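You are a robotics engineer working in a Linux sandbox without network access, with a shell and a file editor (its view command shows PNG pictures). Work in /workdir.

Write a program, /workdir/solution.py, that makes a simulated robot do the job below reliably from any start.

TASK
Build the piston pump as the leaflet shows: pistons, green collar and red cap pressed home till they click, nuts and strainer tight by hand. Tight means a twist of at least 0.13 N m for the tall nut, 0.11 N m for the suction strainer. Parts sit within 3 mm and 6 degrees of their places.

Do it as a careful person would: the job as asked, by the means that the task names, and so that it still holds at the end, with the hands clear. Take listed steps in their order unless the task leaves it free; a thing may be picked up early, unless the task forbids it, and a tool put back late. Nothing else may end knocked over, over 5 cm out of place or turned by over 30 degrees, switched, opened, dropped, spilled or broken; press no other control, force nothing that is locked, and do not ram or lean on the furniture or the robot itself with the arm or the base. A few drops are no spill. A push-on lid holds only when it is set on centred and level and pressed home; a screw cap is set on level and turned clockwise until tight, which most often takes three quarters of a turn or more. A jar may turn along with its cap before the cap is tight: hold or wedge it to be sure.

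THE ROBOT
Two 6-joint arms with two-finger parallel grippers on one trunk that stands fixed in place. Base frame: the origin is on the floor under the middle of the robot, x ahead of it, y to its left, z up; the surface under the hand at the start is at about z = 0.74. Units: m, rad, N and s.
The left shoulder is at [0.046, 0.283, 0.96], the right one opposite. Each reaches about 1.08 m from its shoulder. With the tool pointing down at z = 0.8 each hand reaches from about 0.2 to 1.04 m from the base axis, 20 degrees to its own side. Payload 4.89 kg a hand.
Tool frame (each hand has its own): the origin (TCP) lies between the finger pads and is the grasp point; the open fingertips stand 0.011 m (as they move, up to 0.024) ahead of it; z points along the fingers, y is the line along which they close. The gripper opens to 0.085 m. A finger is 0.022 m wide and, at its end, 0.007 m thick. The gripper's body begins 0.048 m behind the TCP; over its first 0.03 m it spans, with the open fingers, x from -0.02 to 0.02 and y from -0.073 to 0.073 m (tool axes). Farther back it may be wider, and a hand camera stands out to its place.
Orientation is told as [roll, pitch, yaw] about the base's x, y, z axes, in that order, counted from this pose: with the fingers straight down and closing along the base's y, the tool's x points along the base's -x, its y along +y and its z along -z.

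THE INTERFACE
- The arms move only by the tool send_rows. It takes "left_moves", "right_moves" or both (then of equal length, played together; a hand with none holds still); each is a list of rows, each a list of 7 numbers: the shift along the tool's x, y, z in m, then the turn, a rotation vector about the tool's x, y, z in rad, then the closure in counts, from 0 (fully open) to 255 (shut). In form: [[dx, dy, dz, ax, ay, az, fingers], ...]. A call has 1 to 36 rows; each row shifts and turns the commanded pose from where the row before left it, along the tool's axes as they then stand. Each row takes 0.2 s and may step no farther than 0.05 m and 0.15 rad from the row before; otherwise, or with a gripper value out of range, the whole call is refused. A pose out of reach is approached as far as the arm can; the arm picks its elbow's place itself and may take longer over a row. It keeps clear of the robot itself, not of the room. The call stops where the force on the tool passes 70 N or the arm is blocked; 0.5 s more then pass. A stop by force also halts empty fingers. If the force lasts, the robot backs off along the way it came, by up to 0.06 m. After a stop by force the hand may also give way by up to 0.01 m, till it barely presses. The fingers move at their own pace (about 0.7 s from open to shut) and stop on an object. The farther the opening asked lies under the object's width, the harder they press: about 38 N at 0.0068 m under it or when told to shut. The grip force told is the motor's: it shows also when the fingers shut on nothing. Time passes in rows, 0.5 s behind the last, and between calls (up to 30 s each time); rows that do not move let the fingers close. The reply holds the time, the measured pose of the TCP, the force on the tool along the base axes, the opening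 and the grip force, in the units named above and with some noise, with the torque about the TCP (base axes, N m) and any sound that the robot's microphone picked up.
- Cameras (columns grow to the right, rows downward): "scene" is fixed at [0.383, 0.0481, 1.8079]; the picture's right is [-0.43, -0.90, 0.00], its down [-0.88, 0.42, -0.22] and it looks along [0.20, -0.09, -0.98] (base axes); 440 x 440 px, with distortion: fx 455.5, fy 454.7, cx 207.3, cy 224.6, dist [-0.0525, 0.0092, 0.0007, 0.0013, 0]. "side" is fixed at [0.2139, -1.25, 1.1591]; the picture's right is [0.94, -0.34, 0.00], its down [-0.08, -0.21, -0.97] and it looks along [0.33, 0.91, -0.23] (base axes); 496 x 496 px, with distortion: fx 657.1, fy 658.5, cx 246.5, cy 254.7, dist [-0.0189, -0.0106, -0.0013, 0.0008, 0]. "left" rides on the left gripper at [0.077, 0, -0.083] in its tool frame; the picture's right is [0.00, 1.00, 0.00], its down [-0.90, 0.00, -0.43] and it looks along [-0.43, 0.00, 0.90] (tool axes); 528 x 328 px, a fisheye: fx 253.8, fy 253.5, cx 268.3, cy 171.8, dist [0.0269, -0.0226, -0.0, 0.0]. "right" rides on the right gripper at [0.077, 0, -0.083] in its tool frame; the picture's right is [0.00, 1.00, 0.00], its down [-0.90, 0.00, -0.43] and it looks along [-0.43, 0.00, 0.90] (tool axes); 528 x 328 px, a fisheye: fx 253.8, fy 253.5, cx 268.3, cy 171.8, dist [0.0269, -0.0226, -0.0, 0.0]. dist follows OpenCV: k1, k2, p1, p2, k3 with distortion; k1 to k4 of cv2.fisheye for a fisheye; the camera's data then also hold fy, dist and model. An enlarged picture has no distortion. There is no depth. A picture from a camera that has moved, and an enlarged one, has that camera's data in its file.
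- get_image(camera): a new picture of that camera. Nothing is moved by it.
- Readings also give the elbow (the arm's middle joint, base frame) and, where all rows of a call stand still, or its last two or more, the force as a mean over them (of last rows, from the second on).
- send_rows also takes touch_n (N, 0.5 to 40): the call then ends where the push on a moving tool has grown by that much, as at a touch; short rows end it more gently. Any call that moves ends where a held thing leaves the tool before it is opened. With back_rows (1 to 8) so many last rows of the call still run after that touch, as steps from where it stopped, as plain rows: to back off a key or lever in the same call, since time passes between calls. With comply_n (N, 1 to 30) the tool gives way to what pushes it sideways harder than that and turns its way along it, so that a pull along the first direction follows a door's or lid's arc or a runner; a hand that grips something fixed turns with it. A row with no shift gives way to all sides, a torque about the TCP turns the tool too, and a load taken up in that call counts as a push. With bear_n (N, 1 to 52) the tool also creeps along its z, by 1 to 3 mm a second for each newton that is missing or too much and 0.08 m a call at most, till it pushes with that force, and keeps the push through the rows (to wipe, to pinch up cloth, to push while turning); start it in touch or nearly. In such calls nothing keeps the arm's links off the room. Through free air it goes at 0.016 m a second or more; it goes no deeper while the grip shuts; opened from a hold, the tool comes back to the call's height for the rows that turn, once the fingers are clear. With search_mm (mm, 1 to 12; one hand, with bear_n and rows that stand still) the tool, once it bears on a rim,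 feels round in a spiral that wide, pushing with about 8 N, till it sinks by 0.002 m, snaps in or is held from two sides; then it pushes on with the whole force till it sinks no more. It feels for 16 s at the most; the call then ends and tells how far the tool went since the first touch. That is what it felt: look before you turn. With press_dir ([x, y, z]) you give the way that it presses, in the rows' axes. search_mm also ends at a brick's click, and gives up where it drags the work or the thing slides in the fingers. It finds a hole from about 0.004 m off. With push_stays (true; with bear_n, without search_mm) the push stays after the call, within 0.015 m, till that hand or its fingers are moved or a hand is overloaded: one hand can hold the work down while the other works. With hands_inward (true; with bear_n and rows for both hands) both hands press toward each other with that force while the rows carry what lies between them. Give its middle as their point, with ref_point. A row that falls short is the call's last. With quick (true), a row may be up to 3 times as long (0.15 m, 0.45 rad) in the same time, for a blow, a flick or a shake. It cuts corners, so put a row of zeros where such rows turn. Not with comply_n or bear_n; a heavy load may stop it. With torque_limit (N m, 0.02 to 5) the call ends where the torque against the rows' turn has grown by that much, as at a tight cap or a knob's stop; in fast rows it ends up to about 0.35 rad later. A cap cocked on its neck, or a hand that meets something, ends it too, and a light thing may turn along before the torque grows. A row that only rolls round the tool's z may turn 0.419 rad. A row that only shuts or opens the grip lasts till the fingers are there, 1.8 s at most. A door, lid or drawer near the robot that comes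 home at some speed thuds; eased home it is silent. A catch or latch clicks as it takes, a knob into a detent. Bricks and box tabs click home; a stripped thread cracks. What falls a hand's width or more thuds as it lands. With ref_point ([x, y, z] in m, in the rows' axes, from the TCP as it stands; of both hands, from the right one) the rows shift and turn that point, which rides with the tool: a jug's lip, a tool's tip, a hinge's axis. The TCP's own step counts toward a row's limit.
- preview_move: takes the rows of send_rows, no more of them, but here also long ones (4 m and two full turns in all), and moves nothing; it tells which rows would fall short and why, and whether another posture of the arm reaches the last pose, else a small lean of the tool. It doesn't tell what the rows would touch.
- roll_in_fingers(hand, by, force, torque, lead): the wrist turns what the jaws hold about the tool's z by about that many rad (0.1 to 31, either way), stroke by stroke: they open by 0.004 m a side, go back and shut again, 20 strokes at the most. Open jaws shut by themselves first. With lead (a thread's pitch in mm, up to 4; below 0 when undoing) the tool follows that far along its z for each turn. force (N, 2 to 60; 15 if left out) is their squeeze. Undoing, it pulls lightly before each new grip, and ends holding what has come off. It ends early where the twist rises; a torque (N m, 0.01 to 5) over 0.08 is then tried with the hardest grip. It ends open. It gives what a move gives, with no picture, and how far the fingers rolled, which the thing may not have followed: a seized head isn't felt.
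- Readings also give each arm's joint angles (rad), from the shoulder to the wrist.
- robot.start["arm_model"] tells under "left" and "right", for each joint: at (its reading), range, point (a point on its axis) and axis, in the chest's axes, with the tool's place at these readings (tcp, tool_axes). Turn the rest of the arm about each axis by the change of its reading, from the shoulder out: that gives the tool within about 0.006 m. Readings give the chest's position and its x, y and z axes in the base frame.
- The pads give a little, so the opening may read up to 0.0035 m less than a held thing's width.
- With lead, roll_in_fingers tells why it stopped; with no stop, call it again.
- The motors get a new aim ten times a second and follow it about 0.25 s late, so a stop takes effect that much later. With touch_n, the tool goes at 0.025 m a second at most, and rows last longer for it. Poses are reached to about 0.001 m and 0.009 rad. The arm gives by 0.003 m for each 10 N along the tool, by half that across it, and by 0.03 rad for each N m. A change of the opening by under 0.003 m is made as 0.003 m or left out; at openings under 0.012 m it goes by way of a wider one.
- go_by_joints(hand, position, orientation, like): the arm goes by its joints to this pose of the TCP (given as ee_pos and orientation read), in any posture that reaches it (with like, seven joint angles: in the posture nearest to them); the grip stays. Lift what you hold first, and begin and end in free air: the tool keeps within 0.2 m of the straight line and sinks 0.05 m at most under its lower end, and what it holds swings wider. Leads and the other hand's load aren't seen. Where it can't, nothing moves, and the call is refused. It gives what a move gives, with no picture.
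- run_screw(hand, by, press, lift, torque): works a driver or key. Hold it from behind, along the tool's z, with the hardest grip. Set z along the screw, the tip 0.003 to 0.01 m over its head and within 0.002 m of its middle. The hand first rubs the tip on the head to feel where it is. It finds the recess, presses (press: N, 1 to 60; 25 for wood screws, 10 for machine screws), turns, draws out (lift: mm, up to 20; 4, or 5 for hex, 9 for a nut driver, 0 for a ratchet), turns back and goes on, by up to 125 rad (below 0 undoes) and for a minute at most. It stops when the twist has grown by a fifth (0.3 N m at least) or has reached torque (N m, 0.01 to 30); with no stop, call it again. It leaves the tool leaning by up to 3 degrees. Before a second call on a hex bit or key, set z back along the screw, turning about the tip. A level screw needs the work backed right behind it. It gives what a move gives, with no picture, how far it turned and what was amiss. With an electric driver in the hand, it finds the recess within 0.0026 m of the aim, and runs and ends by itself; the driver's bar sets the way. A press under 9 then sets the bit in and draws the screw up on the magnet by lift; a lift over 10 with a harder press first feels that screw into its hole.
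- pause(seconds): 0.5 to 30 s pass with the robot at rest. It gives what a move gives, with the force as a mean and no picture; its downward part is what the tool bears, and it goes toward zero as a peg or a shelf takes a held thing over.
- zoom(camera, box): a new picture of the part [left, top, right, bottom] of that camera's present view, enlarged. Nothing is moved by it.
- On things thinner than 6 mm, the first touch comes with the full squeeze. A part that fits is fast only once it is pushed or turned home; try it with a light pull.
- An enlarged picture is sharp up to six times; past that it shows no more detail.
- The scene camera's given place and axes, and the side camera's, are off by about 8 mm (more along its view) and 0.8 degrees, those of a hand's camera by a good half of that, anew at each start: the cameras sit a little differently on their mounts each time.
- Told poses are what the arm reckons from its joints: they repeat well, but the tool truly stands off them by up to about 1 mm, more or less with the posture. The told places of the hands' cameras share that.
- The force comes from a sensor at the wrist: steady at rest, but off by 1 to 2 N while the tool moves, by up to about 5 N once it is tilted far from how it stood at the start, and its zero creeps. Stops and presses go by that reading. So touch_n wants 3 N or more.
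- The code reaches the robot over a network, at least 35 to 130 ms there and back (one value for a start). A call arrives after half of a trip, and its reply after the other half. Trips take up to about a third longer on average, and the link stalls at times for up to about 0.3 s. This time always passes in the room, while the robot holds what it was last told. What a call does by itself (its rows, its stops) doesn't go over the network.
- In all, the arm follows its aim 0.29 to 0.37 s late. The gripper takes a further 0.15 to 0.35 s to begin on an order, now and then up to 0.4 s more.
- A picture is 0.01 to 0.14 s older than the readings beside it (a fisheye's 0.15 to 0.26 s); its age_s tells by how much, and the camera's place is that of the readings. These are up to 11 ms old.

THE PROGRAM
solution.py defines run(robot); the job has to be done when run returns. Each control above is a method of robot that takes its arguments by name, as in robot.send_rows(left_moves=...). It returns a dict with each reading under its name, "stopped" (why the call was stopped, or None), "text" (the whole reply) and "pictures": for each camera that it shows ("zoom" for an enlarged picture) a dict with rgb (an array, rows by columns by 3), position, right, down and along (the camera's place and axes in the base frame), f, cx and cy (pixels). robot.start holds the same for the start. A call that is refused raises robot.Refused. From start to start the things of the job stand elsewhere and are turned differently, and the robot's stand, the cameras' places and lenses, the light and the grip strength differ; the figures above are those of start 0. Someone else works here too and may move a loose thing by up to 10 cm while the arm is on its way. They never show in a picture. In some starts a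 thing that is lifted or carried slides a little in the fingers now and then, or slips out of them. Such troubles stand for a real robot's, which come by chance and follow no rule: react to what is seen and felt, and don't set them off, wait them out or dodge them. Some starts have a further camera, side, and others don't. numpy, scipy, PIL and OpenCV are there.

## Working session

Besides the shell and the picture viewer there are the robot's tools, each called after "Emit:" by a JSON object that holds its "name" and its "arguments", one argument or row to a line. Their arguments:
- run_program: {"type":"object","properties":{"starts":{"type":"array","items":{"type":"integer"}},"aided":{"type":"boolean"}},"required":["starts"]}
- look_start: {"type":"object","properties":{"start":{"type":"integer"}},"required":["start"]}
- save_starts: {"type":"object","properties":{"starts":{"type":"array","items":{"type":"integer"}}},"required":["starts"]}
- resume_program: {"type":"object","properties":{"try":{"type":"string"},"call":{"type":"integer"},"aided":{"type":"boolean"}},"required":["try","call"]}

Start 0 reads:
time_s: 0.0
left_ee_pos: [0.5486, 0.235, 1.0267]
left_orientation: [0.0, -0.002, -0.002]
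left_wrist_force: [0.0, 0.0, 0.0]
left_wrist_torque: [0.0, 0.0, 0.0]
left_grip_width: 0.0852
left_finger_force: 0.1
left_joint angles: [0.103, 0.07, 0.0, 1.799, 1.871, 1.571, 0.101]
left_elbow: [0.089, 0.41, 1.3839]
right_ee_pos: [0.5145, -0.2221, 1.0832]
right_orientation: [0.0, 0.0, 0.0]
right_wrist_force: [0.0, 0.0, 0.0]
right_wrist_torque: [0.0, 0.0, 0.0]
right_grip_width: 0.0852
right_finger_force: 0.1
right_joint angles: [0.138, -0.024, 0.0, 1.747, 1.723, 1.571, 0.138]
right_elbow: [0.049, -0.414, 1.3851]
chest position: [0.0, 0.0001, 0.96]
chest axes: [[1.0, -0.0002, 0.0], [0.0002, 1.0, 0.0], [0.0, 0.0, 1.0]]
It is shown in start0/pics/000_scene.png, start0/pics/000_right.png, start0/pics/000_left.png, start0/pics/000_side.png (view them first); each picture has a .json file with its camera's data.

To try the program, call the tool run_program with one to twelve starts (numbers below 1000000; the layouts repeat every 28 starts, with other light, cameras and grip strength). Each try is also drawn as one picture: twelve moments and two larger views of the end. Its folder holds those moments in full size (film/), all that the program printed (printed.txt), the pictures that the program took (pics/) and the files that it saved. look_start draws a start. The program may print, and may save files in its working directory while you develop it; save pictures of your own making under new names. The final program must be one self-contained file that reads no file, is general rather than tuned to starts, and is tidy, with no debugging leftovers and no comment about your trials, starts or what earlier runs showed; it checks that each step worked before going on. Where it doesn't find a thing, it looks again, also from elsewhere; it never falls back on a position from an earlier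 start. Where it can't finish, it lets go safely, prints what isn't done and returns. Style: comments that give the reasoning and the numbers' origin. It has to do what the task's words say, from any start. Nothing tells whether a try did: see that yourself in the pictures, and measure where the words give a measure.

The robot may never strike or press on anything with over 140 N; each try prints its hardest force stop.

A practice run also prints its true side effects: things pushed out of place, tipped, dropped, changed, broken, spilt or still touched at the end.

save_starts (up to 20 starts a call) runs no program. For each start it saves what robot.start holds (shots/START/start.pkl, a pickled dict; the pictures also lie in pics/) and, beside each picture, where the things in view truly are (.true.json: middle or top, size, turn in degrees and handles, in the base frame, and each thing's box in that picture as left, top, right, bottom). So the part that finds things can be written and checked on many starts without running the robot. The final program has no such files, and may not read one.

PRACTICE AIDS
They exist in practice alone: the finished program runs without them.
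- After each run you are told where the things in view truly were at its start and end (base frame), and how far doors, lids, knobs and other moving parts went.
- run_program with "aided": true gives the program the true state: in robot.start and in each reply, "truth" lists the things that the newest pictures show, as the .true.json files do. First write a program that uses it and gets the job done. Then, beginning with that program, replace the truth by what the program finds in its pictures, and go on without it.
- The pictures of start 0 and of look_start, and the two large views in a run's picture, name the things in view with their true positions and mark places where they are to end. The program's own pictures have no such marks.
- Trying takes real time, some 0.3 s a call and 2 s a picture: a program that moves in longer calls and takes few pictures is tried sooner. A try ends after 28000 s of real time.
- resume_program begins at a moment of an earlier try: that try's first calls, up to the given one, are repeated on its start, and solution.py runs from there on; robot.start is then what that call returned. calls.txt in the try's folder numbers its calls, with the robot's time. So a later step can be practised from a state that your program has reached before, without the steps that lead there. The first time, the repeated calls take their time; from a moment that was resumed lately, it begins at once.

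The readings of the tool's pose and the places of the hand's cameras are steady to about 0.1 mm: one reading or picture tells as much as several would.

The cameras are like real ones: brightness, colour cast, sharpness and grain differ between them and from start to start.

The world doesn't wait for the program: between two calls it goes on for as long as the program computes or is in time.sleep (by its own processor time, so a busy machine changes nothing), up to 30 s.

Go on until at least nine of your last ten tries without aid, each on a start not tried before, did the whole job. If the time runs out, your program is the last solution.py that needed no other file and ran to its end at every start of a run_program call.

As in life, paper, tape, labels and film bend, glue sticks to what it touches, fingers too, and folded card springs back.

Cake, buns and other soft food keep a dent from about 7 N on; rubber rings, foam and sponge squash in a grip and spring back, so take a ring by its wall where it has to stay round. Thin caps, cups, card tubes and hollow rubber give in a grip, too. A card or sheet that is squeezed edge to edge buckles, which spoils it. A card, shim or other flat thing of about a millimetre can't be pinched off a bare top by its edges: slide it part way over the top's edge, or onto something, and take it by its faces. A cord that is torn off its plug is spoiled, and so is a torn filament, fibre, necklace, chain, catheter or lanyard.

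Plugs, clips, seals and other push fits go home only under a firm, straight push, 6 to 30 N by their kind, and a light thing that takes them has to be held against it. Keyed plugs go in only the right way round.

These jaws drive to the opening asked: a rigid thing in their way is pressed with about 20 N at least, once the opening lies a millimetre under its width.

```bash
cd /workdir; ls -laR . | head -50; nproc; free -g; python3 -c "import cv2, scipy, numpy; print(cv2.__version__, scipy.__version__, numpy.__version__)"
```

```text
.:
total 16
drwxr-xr-x  4 agent agent 4096 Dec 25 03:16 .
drwxr-xr-x 22 root  root  4096 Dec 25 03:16 ..
drwxr-xr-x  2 agent agent 4096 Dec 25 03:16 pics
drwxr-xr-x  3 agent agent 4096 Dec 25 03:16 start0

./pics:
total 8
drwxr-xr-x 2 agent agent 4096 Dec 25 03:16 .
drwxr-xr-x 4 agent agent 4096 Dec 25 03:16 ..

./start0:
total 12
drwxr-xr-x 3 agent agent 4096 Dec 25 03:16 .
drwxr-xr-x 4 agent agent 4096 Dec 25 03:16 ..
drwxr-xr-x 2 agent agent 4096 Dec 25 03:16 pics

./start0/pics:
total 1252
drwxr-xr-x 2 agent agent   4096 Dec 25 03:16 .
drwxr-xr-x 3 agent agent   4096 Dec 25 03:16 ..
-rw-r--r-- 1 agent agent    268 Jan  1  1970 000_left.json
-rw-r--r-- 1 agent agent 240758 Jan  1  1970 000_left.png
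-rw-r--r-- 1 agent agent    266 Jan  1  1970 000_right.json
-rw-r--r-- 1 agent agent 271004 Jan  1  1970 000_right.png
-rw-r--r-- 1 agent agent    273 Jan  1  1970 000_scene.json
-rw-r--r-- 1 agent agent 341499 Jan  1  1970 000_scene.png
-rw-r--r-- 1 agent agent    276 Jan  1  1970 000_side.json
-rw-r--r-- 1 agent agent 396638 Jan  1  1970 000_side.png
2
               total        used        free      shared  buff/cache   available
Mem:               3           0           3           0           0           3
Swap:              0           0           0
4.12.0 1.16.1 2.3.5
```

View /workdir/start0/pics/000_scene.png

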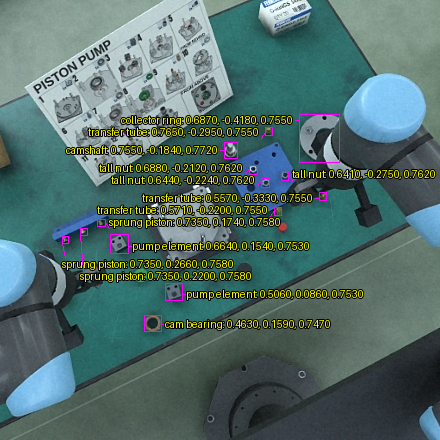

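View /workdir/start0/pics/000_right.png

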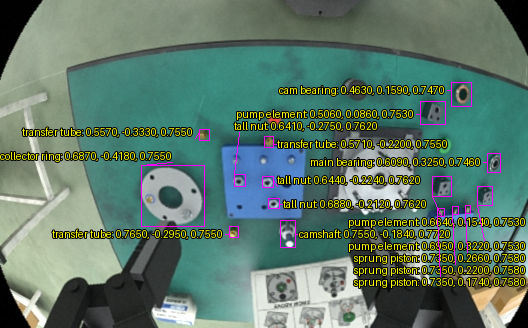

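View /workdir/start0/pics/000_left.png

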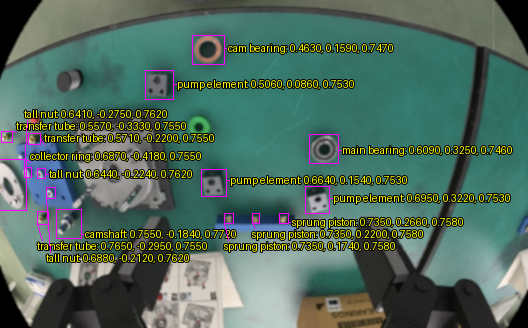

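View /workdir/start0/pics/000_side.png

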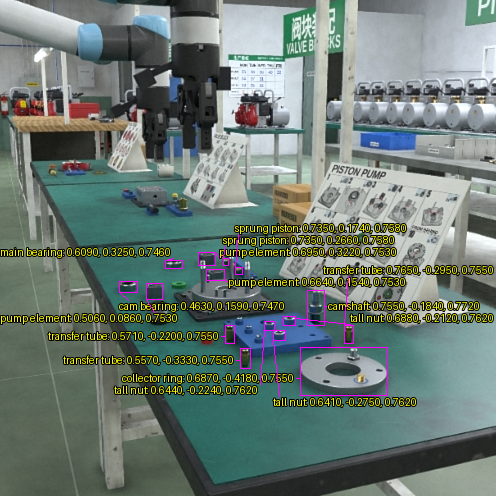

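Emit:
{"name": "save_starts", "arguments": {
  "starts": [0,1,2,3,4,5,6,7,8,9,10,11,12,13,14,15,16,17,18,19]
}}

```text
shots/0: start.pkl, pics/000_scene.true.json, pics/000_right.true.json, pics/000_left.true.json, pics/000_side.true.json
shots/1: start.pkl, pics/000_scene.true.json, pics/000_right.true.json, pics/000_left.true.json, pics/000_side.true.json
shots/2: start.pkl, pics/000_scene.true.json, pics/000_right.true.json, pics/000_left.true.json, pics/000_side.true.json
shots/3: start.pkl, pics/000_scene.true.json, pics/000_right.true.json, pics/000_left.true.json, pics/000_side.true.json
shots/4: start.pkl, pics/000_scene.true.json, pics/000_right.true.json, pics/000_left.true.json, pics/000_side.true.json
shots/5: start.pkl, pics/000_scene.true.json, pics/000_right.true.json, pics/000_left.true.json, pics/000_side.true.json
shots/6: start.pkl, pics/000_scene.true.json, pics/000_right.true.json, pics/000_left.true.json, pics/000_side.true.json
shots/7: start.pkl, pics/000_scene.true.json, pics/000_right.true.json, pics/000_left.true.json, pics/000_side.true.json
shots/8: start.pkl, pics/000_scene.true.json, pics/000_right.true.json, pics/000_left.true.json, pics/000_side.true.json
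shots/9: start.pkl, pics/000_scene.true.json, pics/000_right.true.json, pics/000_left.true.json, pics/000_side.true.json
shots/10: start.pkl, pics/000_scene.true.json, pics/000_right.true.json, pics/000_left.true.json, pics/000_side.true.json
shots/11: start.pkl, pics/000_scene.true.json, pics/000_right.true.json, pics/000_left.true.json, pics/000_side.true.json
shots/12: start.pkl, pics/000_scene.true.json, pics/000_right.true.json, pics/000_left.true.json, pics/000_side.true.json
shots/13: start.pkl, pics/000_scene.true.json, pics/000_right.true.json, pics/000_left.true.json, pics/000_side.true.json
shots/14: start.pkl, pics/000_scene.true.json, pics/000_right.true.json, pics/000_left.true.json, pics/000_side.true.json
shots/15: start.pkl, pics/000_scene.true.json, pics/000_right.true.json, pics/000_left.true.json, pics/000_side.true.json
shots/16: start.pkl, pics/000_scene.true.json, pics/000_right.true.json, pics/000_left.true.json, pics/000_side.true.json
shots/17: start.pkl, pics/000_scene.true.json, pics/000_right.true.json, pics/000_left.true.json, pics/000_side.true.json
shots/18: start.pkl, pics/000_scene.true.json, pics/000_right.true.json, pics/000_left.true.json, pics/000_side.true.json
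shots/19: start.pkl, pics/000_scene.true.json, pics/000_right.true.json, pics/000_left.true.json, pics/000_side.true.json
```

```bash
cd /workdir; cat start0/pics/*.json; ls shots shots/0 shots/0/*
```

```text
{"position": [0.4725, 0.2358, 1.1085], "right": [0.0004, 1.0, -0.0004], "down": [0.9018, -0.0002, 0.4322], "along": [0.4322, -0.0006, -0.9018], "f": 253.8, "cx": 268.3, "cy": 171.8, "fy": 253.5, "dist": [0.0269, -0.0226, -0.0, 0.0], "model": "fisheye", "age_s": 0.231}{"position": [0.4369, -0.2226, 1.1665], "right": [-0.0012, 1.0, 0.0003], "down": [0.9024, 0.001, 0.4309], "along": [0.4309, 0.0009, -0.9024], "f": 253.8, "cx": 268.3, "cy": 171.8, "fy": 253.5, "dist": [0.0269, -0.0226, -0.0, 0.0], "model": "fisheye", "age_s": 0.163}{"position": [0.383, 0.0481, 1.8079], "right": [-0.4278, -0.9039, 0.0], "down": [-0.8817, 0.4173, -0.22], "along": [0.1988, -0.0941, -0.9755], "f": 455.5, "cx": 207.3, "cy": 224.6, "fy": 454.7, "dist": [-0.0525, 0.0092, 0.0007, 0.0013, 0], "model": "radial", "age_s": 0.08}{"position": [0.2139, -1.25, 1.1591], "right": [0.9394, -0.3427, 0.0], "down": [-0.078, -0.2138, -0.9738], "along": [0.3337, 0.9148, -0.2275], "f": 657.1, "cx": 246.5, "cy": 254.7, "fy": 658.5, "dist": [-0.0189, -0.0106, -0.0013, 0.0008, 0], "model": "radial", "age_s": 0.073}shots/0/start.pkl

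shots:
0
1
10
11
12
13
14
15
16
17
18
19
2
3
4
5
6
7
8
9

shots/0:
pics
start.pkl

shots/0/pics:
000_left.json
000_left.png
000_left.true.json
000_right.json
000_right.png
000_right.true.json
000_scene.json
000_scene.png
000_scene.true.json
000_side.json
000_side.png
000_side.true.json
```

```bash
cd /workdir; cat shots/0/pics/000_scene.true.json; echo; python3 -c "
import pickle
s=pickle.load(open('shots/0/start.pkl','rb'))
for k,v in s.items():
    if k=='pictures':
        for c,p in v.items(): print(c,{a:(b if a!='rgb' else b.shape) for a,b in p.items()})
    else: print(k,v)
"
```

```text
{"time_s": 0.0, "things": [{"name": "main bearing", "centre": [0.609, 0.325, 0.746], "size": [0.042, 0.042, 0.012], "yaw": -16.0, "tilt": 0, "foot_top_z": [0.74, 0.752]}, {"name": "camshaft", "centre": [0.755, -0.184, 0.772], "size": [0.031, 0.031, 0.064], "yaw": -125.0, "tilt": 0, "foot_top_z": [0.74, 0.804], "box": [224, 142, 237, 158]}, {"name": "cam bearing", "centre": [0.463, 0.159, 0.747], "size": [0.038, 0.038, 0.014], "yaw": 38.0, "tilt": 0, "foot_top_z": [0.74, 0.754], "box": [144, 315, 161, 331]}, {"name": "pump element", "centre": [0.506, 0.086, 0.753], "size": [0.026, 0.03, 0.032], "yaw": 172.0, "tilt": 90, "foot_top_z": [0.74, 0.766], "box": [165, 283, 182, 300]}, {"name": "transfer tube", "centre": [0.571, -0.22, 0.755], "size": [0.015, 0.015, 0.03], "yaw": -106.0, "tilt": 0, "foot_top_z": [0.74, 0.77], "box": [274, 207, 281, 215]}, {"name": "pump element", "centre": [0.664, 0.154, 0.753], "size": [0.026, 0.03, 0.032], "yaw": -174.0, "tilt": 90, "foot_top_z": [0.74, 0.766], "box": [110, 234, 128, 253]}, {"name": "transfer tube", "centre": [0.557, -0.333, 0.755], "size": [0.015, 0.015, 0.03], "yaw": 67.0, "tilt": 0, "foot_top_z": [0.74, 0.77], "box": [319, 192, 326,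 200]}, {"name": "pump element", "centre": [0.695, 0.322, 0.753], "size": [0.026, 0.03, 0.032], "yaw": -163.0, "tilt": 90, "foot_top_z": [0.74, 0.766]}, {"name": "transfer tube", "centre": [0.765, -0.295, 0.755], "size": [0.015, 0.015, 0.03], "yaw": -46.0, "tilt": 0, "foot_top_z": [0.74, 0.77], "box": [265, 127, 272, 135]}, {"name": "collector ring", "centre": [0.687, -0.418, 0.755], "size": [0.132, 0.132, 0.029], "yaw": -175.0, "tilt": 0, "foot_top_z": [0.74, 0.769], "box": [299, 114, 339, 162]}, {"name": "sprung piston", "centre": [0.735, 0.266, 0.758], "size": [0.014, 0.014, 0.026], "yaw": -90.0, "tilt": 93, "foot_top_z": [0.75, 0.765], "box": [62, 236, 68, 243]}, {"name": "tall nut", "centre": [0.644, -0.224, 0.762], "size": [0.02, 0.017, 0.012], "yaw": -84.0, "tilt": 0, "foot_top_z": [0.756, 0.768], "box": [261, 178, 269, 187]}, {"name": "sprung piston", "centre": [0.735, 0.22, 0.758], "size": [0.014, 0.014, 0.026], "yaw": -90.0, "tilt": 93, "foot_top_z": [0.75, 0.765], "box": [80, 228, 87, 235]}, {"name": "tall nut", "centre": [0.688, -0.212, 0.762], "size": [0.02, 0.017, 0.012], "yaw": -84.0, "tilt": 0, "foot_top_z": [0.756, 0.768], "box": [249, 165, 257, 174]}, {"name": "sprung piston", "centre": [0.735, 0.174, 0.758], "size": [0.014, 0.014, 0.026], "yaw": -90.0, "tilt": 93, "foot_top_z": [0.75, 0.765], "box": [97, 219, 105, 226]}, {"name": "tall nut", "centre": [0.641, -0.275, 0.762], "size": [0.02, 0.017, 0.012], "yaw": -88.0, "tilt": 0, "foot_top_z": [0.756, 0.768], "box": [281, 171, 288, 180]}]}
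stopped None
text time_s: 0.0
left_ee_pos: [0.5486, 0.235, 1.0267]
left_orientation: [0.0, -0.002, -0.002]
left_wrist_force: [0.0, 0.0, 0.0]
left_wrist_torque: [0.0, 0.0, 0.0]
left_grip_width: 0.0852
left_finger_force: 0.1
left_joint angles: [0.103, 0.07, 0.0, 1.799, 1.871, 1.571, 0.101]
left_elbow: [0.089, 0.41, 1.3839]
right_ee_pos: [0.5145, -0.2221, 1.0832]
right_orientation: [0.0, 0.0, 0.0]
right_wrist_force: [0.0, 0.0, 0.0]
right_wrist_torque: [0.0, 0.0, 0.0]
right_grip_width: 0.0852
right_finger_force: 0.1
right_joint angles: [0.138, -0.024, 0.0, 1.747, 1.723, 1.571, 0.138]
right_elbow: [0.049, -0.414, 1.3851]
chest position: [0.0, 0.0001, 0.96]
chest axes: [[1.0, -0.0002, 0.0], [0.0002, 1.0, 0.0], [0.0, 0.0, 1.0]]
time_s 0.0
left_ee_pos [0.5486, 0.235, 1.0267]
left_orientation [0.0, -0.002, -0.002]
left_wrist_force [0.0, 0.0, 0.0]
left_wrist_torque [0.0, 0.0, 0.0]
left_grip_width 0.0852
left_finger_force 0.1
left_joint angles [0.103, 0.07, 0.0, 1.799, 1.871, 1.571, 0.101]
left_elbow [0.089, 0.41, 1.3839]
right_ee_pos [0.5145, -0.2221, 1.0832]
right_orientation [0.0, 0.0, 0.0]
right_wrist_force [0.0, 0.0, 0.0]
right_wrist_torque [0.0, 0.0, 0.0]
right_grip_width 0.0852
right_finger_force 0.1
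right_joint angles [0.138, -0.024, 0.0, 1.747, 1.723, 1.571, 0.138]
right_elbow [0.049, -0.414, 1.3851]
chest position [0.0, 0.0001, 0.96]
chest axes [[1.0, -0.0002, 0.0], [0.0002, 1.0, 0.0], [0.0, 0.0, 1.0]]
scene {'position': array([0.383 , 0.0481, 1.8079]), 'right': array([-0.4278, -0.9039,  0.    ]), 'down': array([-0.8817,  0.4173, -0.22  ]), 'along': array([ 0.1988, -0.0941, -0.9755]), 'f': 455.5, 'cx': 207.3, 'cy': 224.6, 'fy': 454.7, 'dist': array([-0.0525,  0.0092,  0.0007,  0.0013,  0.    ]), 'model': 'radial', 'age_s': 0.08, 'rgb': (440, 440, 3)}
right {'position': array([ 0.4369, -0.2226,  1.1665]), 'right': array([-1.2e-03,  1.0e+00,  3.0e-04]), 'down': array([0.9024, 0.001 , 0.4309]), 'along': array([ 4.309e-01,  9.000e-04, -9.024e-01]), 'f': 253.8, 'cx': 268.3, 'cy': 171.8, 'fy': 253.5, 'dist': array([ 0.0269, -0.0226, -0.    ,  0.    ]), 'model': 'fisheye', 'age_s': 0.163, 'rgb': (328, 528, 3)}
left {'position': array([0.4725, 0.2358, 1.1085]), 'right': array([ 4.e-04,  1.e+00, -4.e-04]), 'down': array([ 9.018e-01, -2.000e-04,  4.322e-01]), 'along': array([ 4.322e-01, -6.000e-04, -9.018e-01]), 'f': 253.8, 'cx': 268.3, 'cy': 171.8, 'fy': 253.5, 'dist': array([ 0.0269, -0.0226, -0.    ,  0.    ]), 'model': 'fisheye', 'age_s': 0.231, 'rgb': (328, 528, 3)}
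side {'position': array([ 0.2139, -1.25  ,  1.1591]), 'right': array([ 0.9394, -0.3427,  0.    ]), 'down': array([-0.078 , -0.2138, -0.9738]), 'along': array([ 0.3337,  0.9148, -0.2275]), 'f': 657.1, 'cx': 246.5, 'cy': 254.7, 'fy': 658.5, 'dist': array([-0.0189, -0.0106, -0.0013,  0.0008,  0.    ]), 'model': 'radial', 'age_s': 0.073, 'rgb': (496, 496, 3)}
arm_model {'left': {'at': [0.10228, 0.07016, 0.0, 1.79891, 1.87012, 1.57062, 0.10088], 'range': [[-2.96706, 2.96706], [-1.65806, 1.95477], [0.0, 0.0], [0.03491, 2.86234], [-1.15192, 4.76475], [-2.96706, 2.96706], [-3.05433, 3.05433]], 'point': [[0.06, 0.42, 0.0], [0.0459, 0.2827, 0.0], [0.0459, 0.2827, 0.0], [0.0889, 0.41, 0.424], [0.4617, 0.3718, 0.3087], [0.4487, 0.2454, 0.3087], [0.5483, 0.2352, 0.2089]], 'axis': [[0.0, 0.0, -1.0], [0.1021, 0.9948, 0.0], [0.0, 0.0, 0.0], [0.1021, 0.9948, 0.0], [-0.1021, -0.9948, 0.0], [0.9948, -0.1021, 0.0011], [-0.0011, 0.0002, 1.0]], 'slides': [False, False, False, False, False, False, False], 'tcp': [0.5484, 0.2352, 0.0668], 'tool_axes': [[-1.0, 0.0013, -0.0011], [0.0013, 1.0, -0.0002], [0.0011, -0.0002, -1.0]]}, 'right': {'at': [0.13736, -0.02391, 0.0, 1.7469, 1.72299, 1.57045, 0.13771], 'range': [[-2.96706, 2.96706], [-1.65806, 1.95477], [0.0, 0.0], [0.03491, 2.86234], [-1.15192, 4.76475], [-2.96706, 2.96706], [-3.05433, 3.05433]], 'point': [[0.06, -0.42, 0.0], [0.0411, -0.2833, 0.0], [0.0411, -0.2833, 0.0], [0.049, -0.4145, 0.4249], [0.4328, -0.3614, 0.3654], [0.4154, -0.2356, 0.3654], [0.5145, -0.2218, 0.2654]], 'axis': [[0.0, 0.0, 1.0], [-0.137, 0.9906, 0.0], [0.0, 0.0, 0.0], [-0.137, 0.9906, 0.0], [0.137, -0.9906, 0.0], [-0.9906, -0.137, 0.0002], [-0.0002, 0.0003, -1.0]], 'slides': [False, False, False, False, False, False, False], 'tcp': [0.5144, -0.2218, 0.1233], 'tool_axes':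 [[-1.0, 0.0003, 0.0002], [0.0003, 1.0, 0.0003], [-0.0002, 0.0003, -1.0]]}}
```

Emit:
{"name": "save_starts", "arguments": {
  "starts": [20,21,22,23,24,25,26,27]
}}

```text
shots/20: start.pkl, pics/000_scene.true.json, pics/000_right.true.json, pics/000_left.true.json, pics/000_side.true.json
shots/21: start.pkl, pics/000_scene.true.json, pics/000_right.true.json, pics/000_left.true.json, pics/000_side.true.json
shots/22: start.pkl, pics/000_scene.true.json, pics/000_right.true.json, pics/000_left.true.json, pics/000_side.true.json
shots/23: start.pkl, pics/000_scene.true.json, pics/000_right.true.json, pics/000_left.true.json, pics/000_side.true.json
shots/24: start.pkl, pics/000_scene.true.json, pics/000_right.true.json, pics/000_left.true.json, pics/000_side.true.json
shots/25: start.pkl, pics/000_scene.true.json, pics/000_right.true.json, pics/000_left.true.json, pics/000_side.true.json
shots/26: start.pkl, pics/000_scene.true.json, pics/000_right.true.json, pics/000_left.true.json, pics/000_side.true.json
shots/27: start.pkl, pics/000_scene.true.json, pics/000_right.true.json, pics/000_left.true.json, pics/000_side.true.json
```

Emit:
{"name": "look_start", "arguments": {
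  "start": 1
}}

```text
time_s: 0.0
left_ee_pos: [0.5416, 0.1436, 1.0957]
left_orientation: [0.0, 0.0, 0.0]
left_wrist_force: [0.0, 0.0, 0.0]
left_wrist_torque: [0.0, 0.0, 0.0]
left_grip_width: 0.0851
left_finger_force: 0.0
left_joint angles: [0.278, 0.117, 0.0, 1.567, 1.684, 1.571, 0.276]
left_elbow: [0.1059, 0.4, 1.382]
right_ee_pos: [0.5634, -0.3239, 0.9954]
right_orientation: [0.002, 0.0, 0.0]
right_wrist_force: [0.0, 0.0, 0.0]
right_wrist_torque: [0.0, 0.0, 0.0]
right_grip_width: 0.0851
right_finger_force: 0.2
right_joint angles: [-0.077, 0.073, 0.0, 1.88, 1.953, 1.569, -0.077]
right_elbow: [0.0908, -0.4151, 1.3841]
chest position: [0.0001, 0.0, 0.96]
chest axes: [[1.0, -0.0002, 0.0], [0.0002, 1.0, 0.0], [0.0, 0.0, 1.0]]
pictures: runs/003_start1/pics/000_scene.png, runs/003_start1/pics/000_right.png, runs/003_start1/pics/000_left.png, runs/003_start1/pics/000_side.png
```

```bash
cd /workdir; cat > mont.py <<'E'
import sys, cv2, numpy as np
def mont(files, out, cols, scale=1.0, labels=None):
    ims=[cv2.imread(f) if isinstance(f,str) else f for f in files]
    ims=[cv2.resize(i,None,fx=scale,fy=scale,interpolation=cv2.INTER_CUBIC if scale>1 else cv2.INTER_AREA) for i in ims]
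    h=max(i.shape[0] for i in ims); w=max(i.shape[1] for i in ims)
    rows=(len(ims)+cols-1)//cols
    M=np.zeros((rows*h,cols*w,3),np.uint8)
    for k,i in enumerate(ims):
        M[k//cols*h:k//cols*h+i.shape[0],k%cols*w:k%cols*w+i.shape[1]]=i
        if labels: cv2.putText(M,str(labels[k]),(k%cols*w+3,k//cols*h+14),0,0.5,(0,255,255),1)
    cv2.imwrite(out,M)
if __name__=='__main__':
    mont(sys.argv[4:],sys.argv[1],int(sys.argv[2]),float(sys.argv[3]),[f.split('/')[-1] for f in sys.argv[4:]])
E
mkdir -p v; python3 -c "
from mont import *
mont([f'shots/{i}/pics/000_scene.png' for i in range(12)],'v/a.png',4,1.0,list(range(12)))
mont([f'shots/{i}/pics/000_scene.png' for i in range(12,28)],'v/b.png',4,1.0,list(range(12,28)))
"; for i in $(seq 0 27); do ls shots/$i/pics | grep -c side.png; done | tr '\n' ' '
```

```text
1 1 1 1 1 1 1 1 1 1 1 1 1 1 1 1 1 1 1 1 1 1 1 1 1 1 1 1 
```

View /workdir/v/a.png

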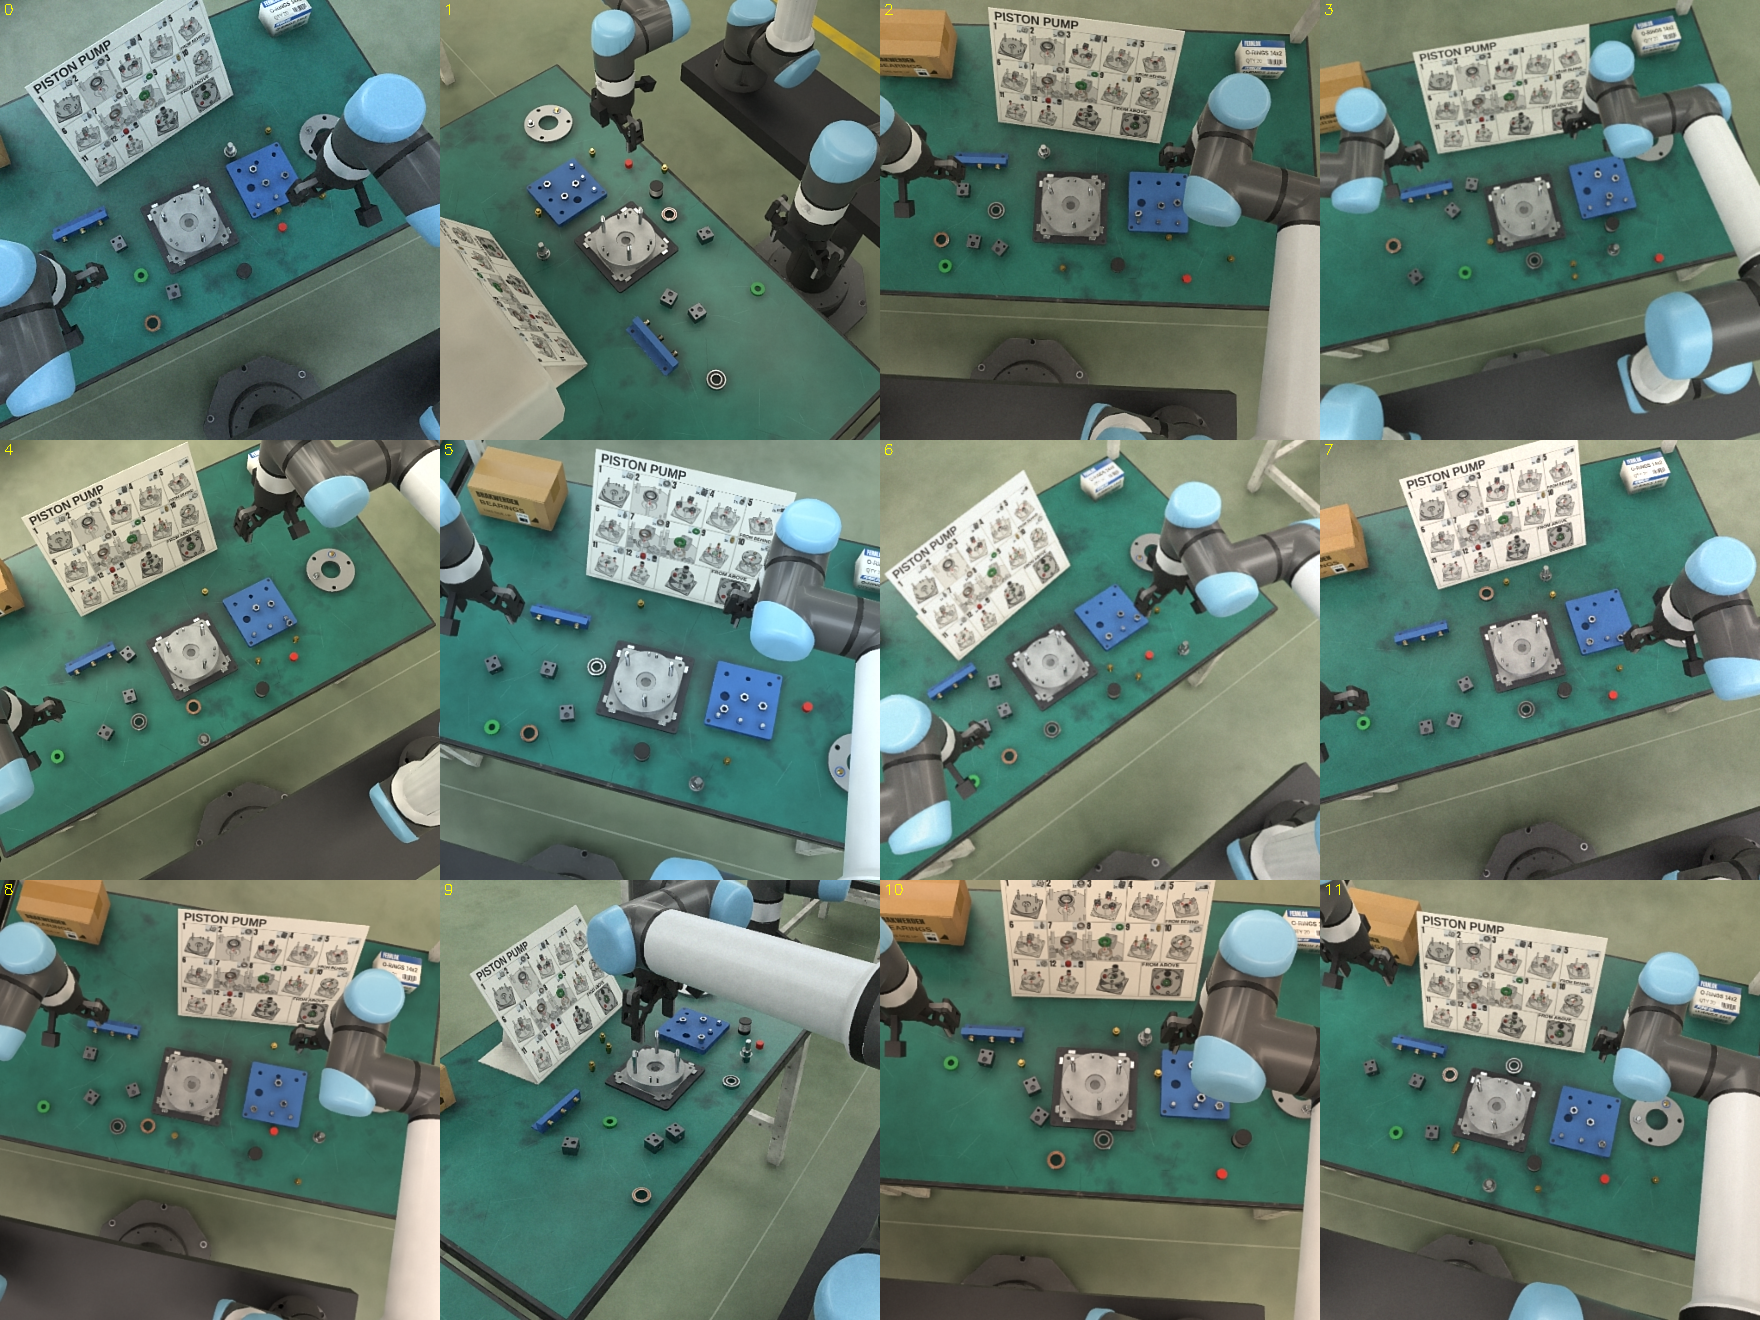

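```bash
cd /workdir; python3 - <<'E'
import json,glob
names={}
for i in range(28):
    th={}
    for f in glob.glob(f'shots/{i}/pics/*.true.json'):
        d=json.load(open(f))
        for k in d:
            if k not in('time_s','things'): print(k,d[k])
        for t in d['things']:
            key=(t['name'],tuple(t.get('centre',t.get('top',[]))))
            th[key]=t
    for k,t in th.items(): names.setdefault(k[0],[]).append((i,t))
import numpy as np
for n,l in names.items():
    c=np.array([t['centre'] for i,t in l])
    print(n,len(l),c.min(0),c.max(0),set(tuple(t['size']) for i,t in l),set(t['tilt'] for i,t in l),set(k for i,t in l for k in t), set(tuple(t['foot_top_z']) for i,t in l))
E
cat > solution.py <<'E'
import numpy as np, cv2
def run(robot):
    r=robot.zoom(camera='scene',box=[100,0,310,150])
    print(r['text'])
    print({k:(v if k!='rgb' else v.shape) for k,v in r['pictures']['zoom'].items()})
    for j in range(2):
        for i in range(3):
            robot.zoom(camera='scene',box=[105+i*65,15+j*55,105+i*65+75,15+j*55+75])
    r=robot.zoom(camera='left',box=[200,100,300,200])
    print({k:(v if k!='rgb' else v.shape) for k,v in r['pictures']['zoom'].items()})
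    r=robot.get_image(camera='left')
    print(r['text'])
    r=robot.send_rows(left_moves=[[0,0,0.01,0,0,0,0]])
    print(r['text']); print(r.keys(), r['pictures'].keys())
    print(dir(robot))
E
```

```text
main bearing 28 [ 0.349 -0.24   0.746] [0.907 0.325 0.746] {(0.042, 0.042, 0.012)} {0} {'yaw', 'box', 'foot_top_z', 'size', 'name', 'tilt', 'centre'} {(0.74, 0.752)}
camshaft 28 [ 0.349 -0.542  0.772] [0.863 0.129 0.772] {(0.031, 0.031, 0.064)} {0} {'yaw', 'box', 'foot_top_z', 'size', 'name', 'tilt', 'centre'} {(0.74, 0.804)}
cam bearing 28 [ 0.416 -0.234  0.747] [0.86  0.339 0.747] {(0.038, 0.038, 0.014)} {0} {'yaw', 'box', 'foot_top_z', 'size', 'name', 'tilt', 'centre'} {(0.74, 0.754)}
pump element 84 [ 0.334 -0.123  0.753] [0.803 0.322 0.753] {(0.026, 0.03, 0.032)} {90} {'yaw', 'box', 'foot_top_z', 'size', 'name', 'tilt', 'centre'} {(0.74, 0.766)}
transfer tube 84 [ 0.338 -0.593  0.747] [0.937 0.089 0.755] {(0.015, 0.015, 0.03)} {0, 90} {'yaw', 'box', 'foot_top_z', 'size', 'name', 'tilt', 'centre'} {(0.74, 0.77), (0.739, 0.756)}
collector ring 28 [ 0.474 -0.672  0.755] [ 0.895 -0.418  0.755] {(0.132, 0.132, 0.029)} {0} {'yaw', 'box', 'foot_top_z', 'size', 'name', 'tilt', 'centre'} {(0.74, 0.769)}
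sprung piston 84 [ 0.585 -0.026  0.758] [0.885 0.316 0.758] {(0.014, 0.014, 0.026)} {93} {'yaw', 'box', 'foot_top_z', 'size', 'name', 'tilt', 'centre'} {(0.75, 0.765)}
tall nut 84 [ 0.454 -0.478  0.762] [ 0.841 -0.154  0.77 ] {(0.02, 0.017, 0.012)} {0, 33, 34, 35, 36, 38} {'yaw', 'box', 'foot_top_z', 'size', 'name', 'tilt', 'centre'} {(0.764, 0.776), (0.754, 0.778), (0.756, 0.775), (0.756, 0.768), (0.754, 0.779)}
```

Emit:
{"name": "run_program", "arguments": {
  "starts": [2],
  "aided": true
}}

```text
start 2: the program ran to its end; ended at 2 s after 10 calls; force stops 0; side effects: none; picture: runs/004_start2/film.png
truly, at the start (base frame, m): main bearing middle [0.569, 0.02, 0.746], turned 134.0 degrees; camshaft middle [0.72, -0.091, 0.772], turned 71.0 degrees; cam bearing middle [0.49, 0.149, 0.747], turned -120.0 degrees; pump element middle [0.475, 0.002, 0.753], turned 147.0 degrees; transfer tube middle [0.471, -0.556, 0.755], turned 55.0 degrees; pump element middle [0.617, 0.105, 0.753], turned -178.0 degrees; transfer tube middle [0.432, -0.153, 0.755], turned 174.0 degrees; pump element middle [0.488, 0.067, 0.753], turned 174.0 degrees; transfer tube middle [0.516, -0.406, 0.755], turned -56.0 degrees; collector ring middle [0.727, -0.55, 0.755], turned -159.0 degrees; sprung piston middle [0.685, 0.116, 0.758], turned -90.0 degrees; tall nut middle [0.568, -0.331, 0.767], turned -94.0 degrees; sprung piston middle [0.685, 0.07, 0.758], turned -90.0 degrees; tall nut middle [0.602, -0.425, 0.762], turned -82.0 degrees; sprung piston middle [0.685, 0.024, 0.758], turned -90.0 degrees; tall nut middle [0.594, -0.386, 0.762], turned -110.0 degrees
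truly, at the end (base frame, m): main bearing middle [0.569, 0.02, 0.746], turned 134.0 degrees; camshaft middle [0.72, -0.091, 0.772], turned 71.0 degrees; cam bearing middle [0.49, 0.149, 0.747], turned -120.0 degrees; pump element middle [0.475, 0.002, 0.753], turned 147.0 degrees; transfer tube middle [0.471, -0.556, 0.755], turned 55.0 degrees; pump element middle [0.617, 0.105, 0.753], turned -178.0 degrees; transfer tube middle [0.432, -0.153, 0.755], turned 174.0 degrees; pump element middle [0.488, 0.067, 0.753], turned 174.0 degrees; transfer tube middle [0.516, -0.406, 0.755], turned -56.0 degrees; collector ring middle [0.727, -0.55, 0.755], turned -159.0 degrees; sprung piston middle [0.685, 0.116, 0.758], turned -90.0 degrees; tall nut middle [0.568, -0.331, 0.767], turned -94.0 degrees; sprung piston middle [0.685, 0.07, 0.758], turned -90.0 degrees; tall nut middle [0.602, -0.425, 0.762], turned -82.0 degrees; sprung piston middle [0.685, 0.024, 0.758], turned -90.0 degrees; tall nut middle [0.594, -0.386, 0.762], turned -110.0 degrees
2.06 times; it has an f, cx and cy of its own
{'position': array([ 0.3232, -0.2323,  1.8739]), 'right': array([ 0.05  , -0.9987,  0.    ]), 'down': array([-0.9826, -0.0492, -0.1791]), 'along': array([ 0.1789,  0.009 , -0.9838]), 'f': 973.7, 'cx': 225.2, 'cy': 492.3, 'age_s': 0.113, 'rgb': (440, 440, 3)}
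{'position': array([0.4801, 0.0748, 1.1517]), 'right': array([-1.1e-03,  1.0e+00,  3.0e-04]), 'down': array([9.023e-01, 9.000e-04, 4.309e-01]), 'along': array([ 4.309e-01,  7.000e-04, -9.023e-01]), 'f': 1283.0, 'cx': 362.4, 'cy': 381.1, 'age_s': 0.251, 'rgb': (528, 528, 3)}
taken
time_s: 1.6
left_ee_pos: [0.5553, 0.0744, 1.0598]
left_orientation: [0.0, 0.0, 0.0]
left_wrist_force: [-0.2, -0.4, 0.0]
left_wrist_torque: [0.06, 0.0, 0.0]
left_grip_width: 0.0853
left_finger_force: 0.1
left_joint angles: [0.386, 0.246, 0.0, 1.506, 1.752, 1.571, 0.386]
left_elbow: [0.1529, 0.375, 1.3721]
right_ee_pos: [0.6049, -0.4114, 1.0347]
right_orientation: [0.0, 0.0, 0.0]
right_wrist_force: [-0.1, 0.0, 0.0]
right_wrist_torque: [0.0, -0.02, 0.0]
right_grip_width: 0.0853
right_finger_force: 0.0
right_joint angles: [-0.232, 0.119, 0.0, 1.723, 1.843, 1.571, -0.232]
right_elbow: [0.111, -0.425, 1.3819]
left joints allow a turn about the tool's z of: [3.316, -2.618]
chest position: [-0.0, 0.0, 0.9599]
chest axes: [[1.0, 0.0, 0.0], [0.0, 1.0, 0.0], [0.0, 0.0, 1.0]]
dict_keys(['stopped', 'text', 'time_s', 'left_ee_pos', 'left_orientation', 'left_wrist_force', 'left_wrist_torque', 'left_grip_width', 'left_finger_force', 'left_joint angles', 'left_elbow', 'right_ee_pos', 'right_orientation', 'right_wrist_force', 'right_wrist_torque', 'right_grip_width', 'right_finger_force', 'right_joint angles', 'right_elbow', "left joints allow a turn about the tool's z of", 'chest position', 'chest axes', 'truth', 'pictures']) dict_keys([])
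['Refused', '__class__', '__delattr__', '__dict__', '__dir__', '__doc__', '__eq__', '__firstlineno__', '__format__', '__ge__', '__getattr__', '__getattribute__', '__getstate__', '__gt__', '__hash__', '__init__', '__init_subclass__', '__le__', '__lt__', '__module__', '__ne__', '__new__', '__reduce__', '__reduce_ex__', '__repr__', '__setattr__', '__sizeof__', '__static_attributes__', '__str__', '__subclasshook__', '__weakref__', '_answer', '_n', 'start']
```

```bash
cd /workdir; ls -R runs/004_start2 | head -60; cat runs/004_start2/calls.txt; python3 mont.py v/a.png 3 1.3 $(ls runs/004_start2/pics/*zoom*.png | sed -n 2,7p)
```

```text
runs/004_start2:
calls.txt
film
film.png
pics
printed.txt
solution.py

runs/004_start2/film:
00_0s.png
01_0s.png
02_0s.png
03_0s.png
04_0s.png
05_0s.png
06_2s.png
07_2s.png
08_2s.png
09_2s.png
10_2s.png
11_2s.png

runs/004_start2/pics:
000_left.json
000_left.png
000_right.json
000_right.png
000_scene.json
000_scene.png
000_side.json
000_side.png
001_zoom.json
001_zoom.png
002_zoom.json
002_zoom.png
003_zoom.json
003_zoom.png
004_zoom.json
004_zoom.png
005_zoom.json
005_zoom.png
006_zoom.json
006_zoom.png
007_zoom.json
007_zoom.png
008_zoom.json
008_zoom.png
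009_left.json
009_left.png
1 0.1 s zoom
2 0.1 s zoom
3 0.2 s zoom
4 0.3 s zoom
5 0.4 s zoom
6 0.5 s zoom
7 0.5 s zoom
8 0.6 s zoom
9 0.7 s get_image
10 1.6 s send_rows
```

View /workdir/v/a.png

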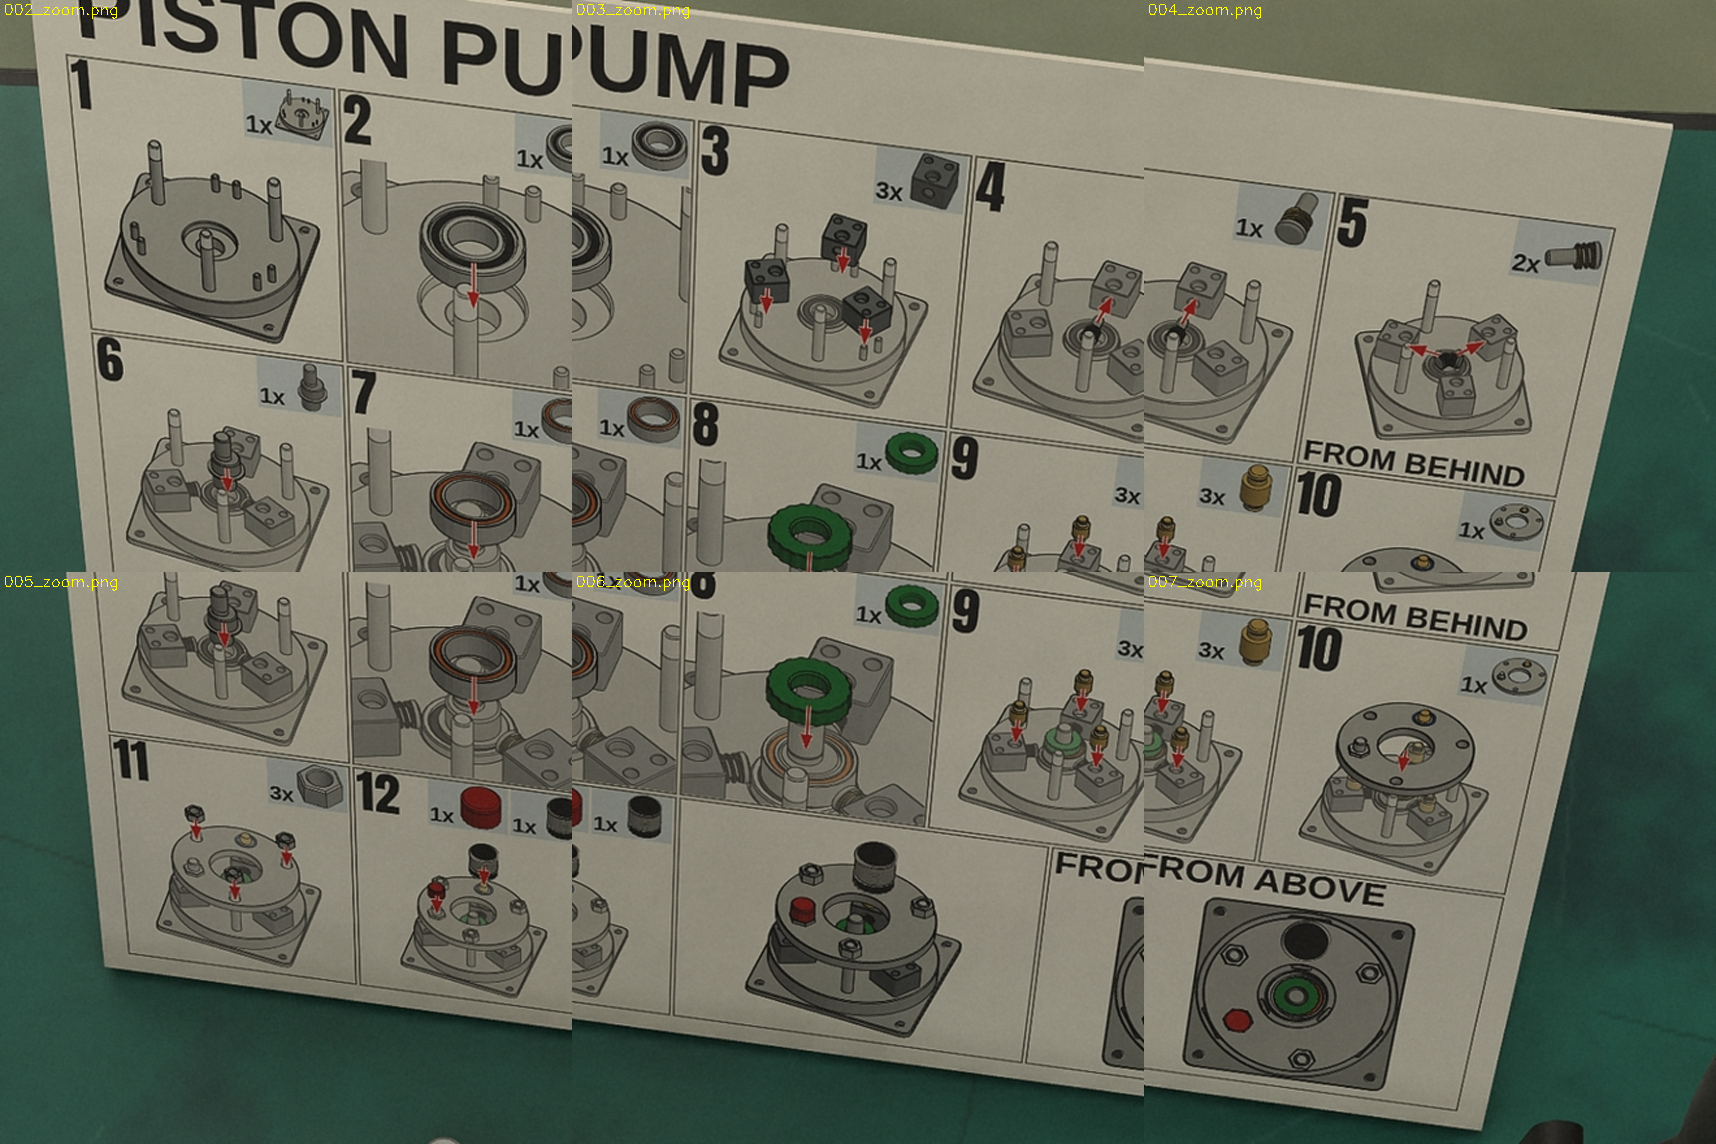

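```bash
cd /workdir; cat > explib.py <<'E'
import numpy as np, cv2, pickle
from scipy.spatial.transform import Rotation as Rot
R0=np.diag([-1.,1,-1])
def rpy2R(o): return Rot.from_euler('xyz',o).as_matrix()@R0
def pose(r,h): return np.array(r[h+'_ee_pos']), rpy2R(r[h+'_orientation'])
class X:
    def __init__(s,robot): s.robot=robot; s.r=robot.start; s.g={'left':0,'right':0}; s.log=[]
    def call(s,name,**k):
        s.r=getattr(s.robot,name)(**k); return s.r
    def move(s,h,p,R,g=None,step=0.04,**k):
        if g is not None: s.g[h]=g
        p0,Ra=pose(s.r,h); p=np.array(p,float)
        rv=Rot.from_matrix(Ra.T@R).as_rotvec()
        n=int(max(1,np.ceil(np.linalg.norm(p-p0)/step),np.ceil(np.linalg.norm(rv)/0.14)))
        rows=[]
        for i in range(n):
            Ri=Ra@Rot.from_rotvec(rv*i/n).as_matrix()
            rows.append([*(Ri.T@(p-p0)/n),*(rv/n),s.g[h]])
        for i in range(0,n,36):
            s.call('send_rows',**{h+'_moves':[[float(x) for x in r] for r in rows[i:i+36]]},**k)
        p1,R1=pose(s.r,h)
        print('move',h,np.round(p,4),'err mm',np.round((p1-p)*1e3,1),np.round(Rot.from_matrix(R1@R.T).as_rotvec(),4),s.r['stopped'],s.r['time_s'])
    def pix(s,h,P):
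        p,R=pose(s.r,h); c=p+R@np.array([.077,0,-.083])
        A=R@np.array([[0,1,0],[-.902,0,-.431],[-.431,0,.902]]).T
        v=A.T@(np.array(P)-c); r=np.hypot(v[0],v[1]); th=np.arctan2(r,v[2]); d=th*(1+.0269*th**2-.0226*th**4)
        pc=s.robot.start['pictures'][h]
        return np.array([pc['cx']+pc['f']*d*v[0]/r, pc['cy']+pc['f']*d*v[1]/r]), np.linalg.norm(v)
    def shot(s,h,P,size,tag=''):
        u,d=s.pix(h,P); w=max(44,254*size/d/2)
        box=[int(max(0,u[0]-w)),int(max(0,u[1]-w)),int(min(528,u[0]+w)),int(min(328,u[1]+w))]
        s.call('zoom',camera=h,box=box); print('shot',tag,box,s.r['pictures']['zoom']['f'],s.r['text'].split('\n')[0])
        return s.r['pictures']['zoom']
    def look(s,h,P,dist,tilt,yaw):
        "camera axis through P; tilt from vertical"
        R=Rot.from_euler('z',yaw).as_matrix()@Rot.from_euler('y',np.radians(25.5)-tilt).as_matrix()@R0
        al=R@np.array([-.431,0,.902]); c=np.array(P)-dist*al
        s.move(h,c-R@np.array([.077,0,-.083]),R)
E
cat > main.py <<'E'
def run(robot):
    x=X(robot)
    T={}
    for t in robot.start['truth']: T.setdefault(t['name'],[]).append(t)
    print(T.keys())
    H=np.array([0.585,-0.17,0.76])
    x.move('right',[0.5,-0.5,1.05],R0)
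    x.move('left',[0.5,-0.17,0.98],R0)
    x.call('get_image',camera='left')
    x.call('get_image',camera='scene')
    for tilt,yaw in ((0,0),(25,0),(45,0),(45,-60)):
        x.look('left',H,0.26,np.radians(tilt),np.radians(yaw))
        x.call('get_image',camera='left')
        x.shot('left',H,0.22)
    for n,sz in (('main bearing',.06),('cam bearing',.06),('pump element',.06),('sprung piston',.08)):
        P=np.array(T[n][0]['centre'])
        for tilt,yaw in ((0,0),(45,0),(45,-70)):
            x.look('left',P,0.22,np.radians(tilt),np.radians(yaw))
            x.shot('left',P,sz,n)
E
cat explib.py main.py > solution.py
```

```text
(no output)
```

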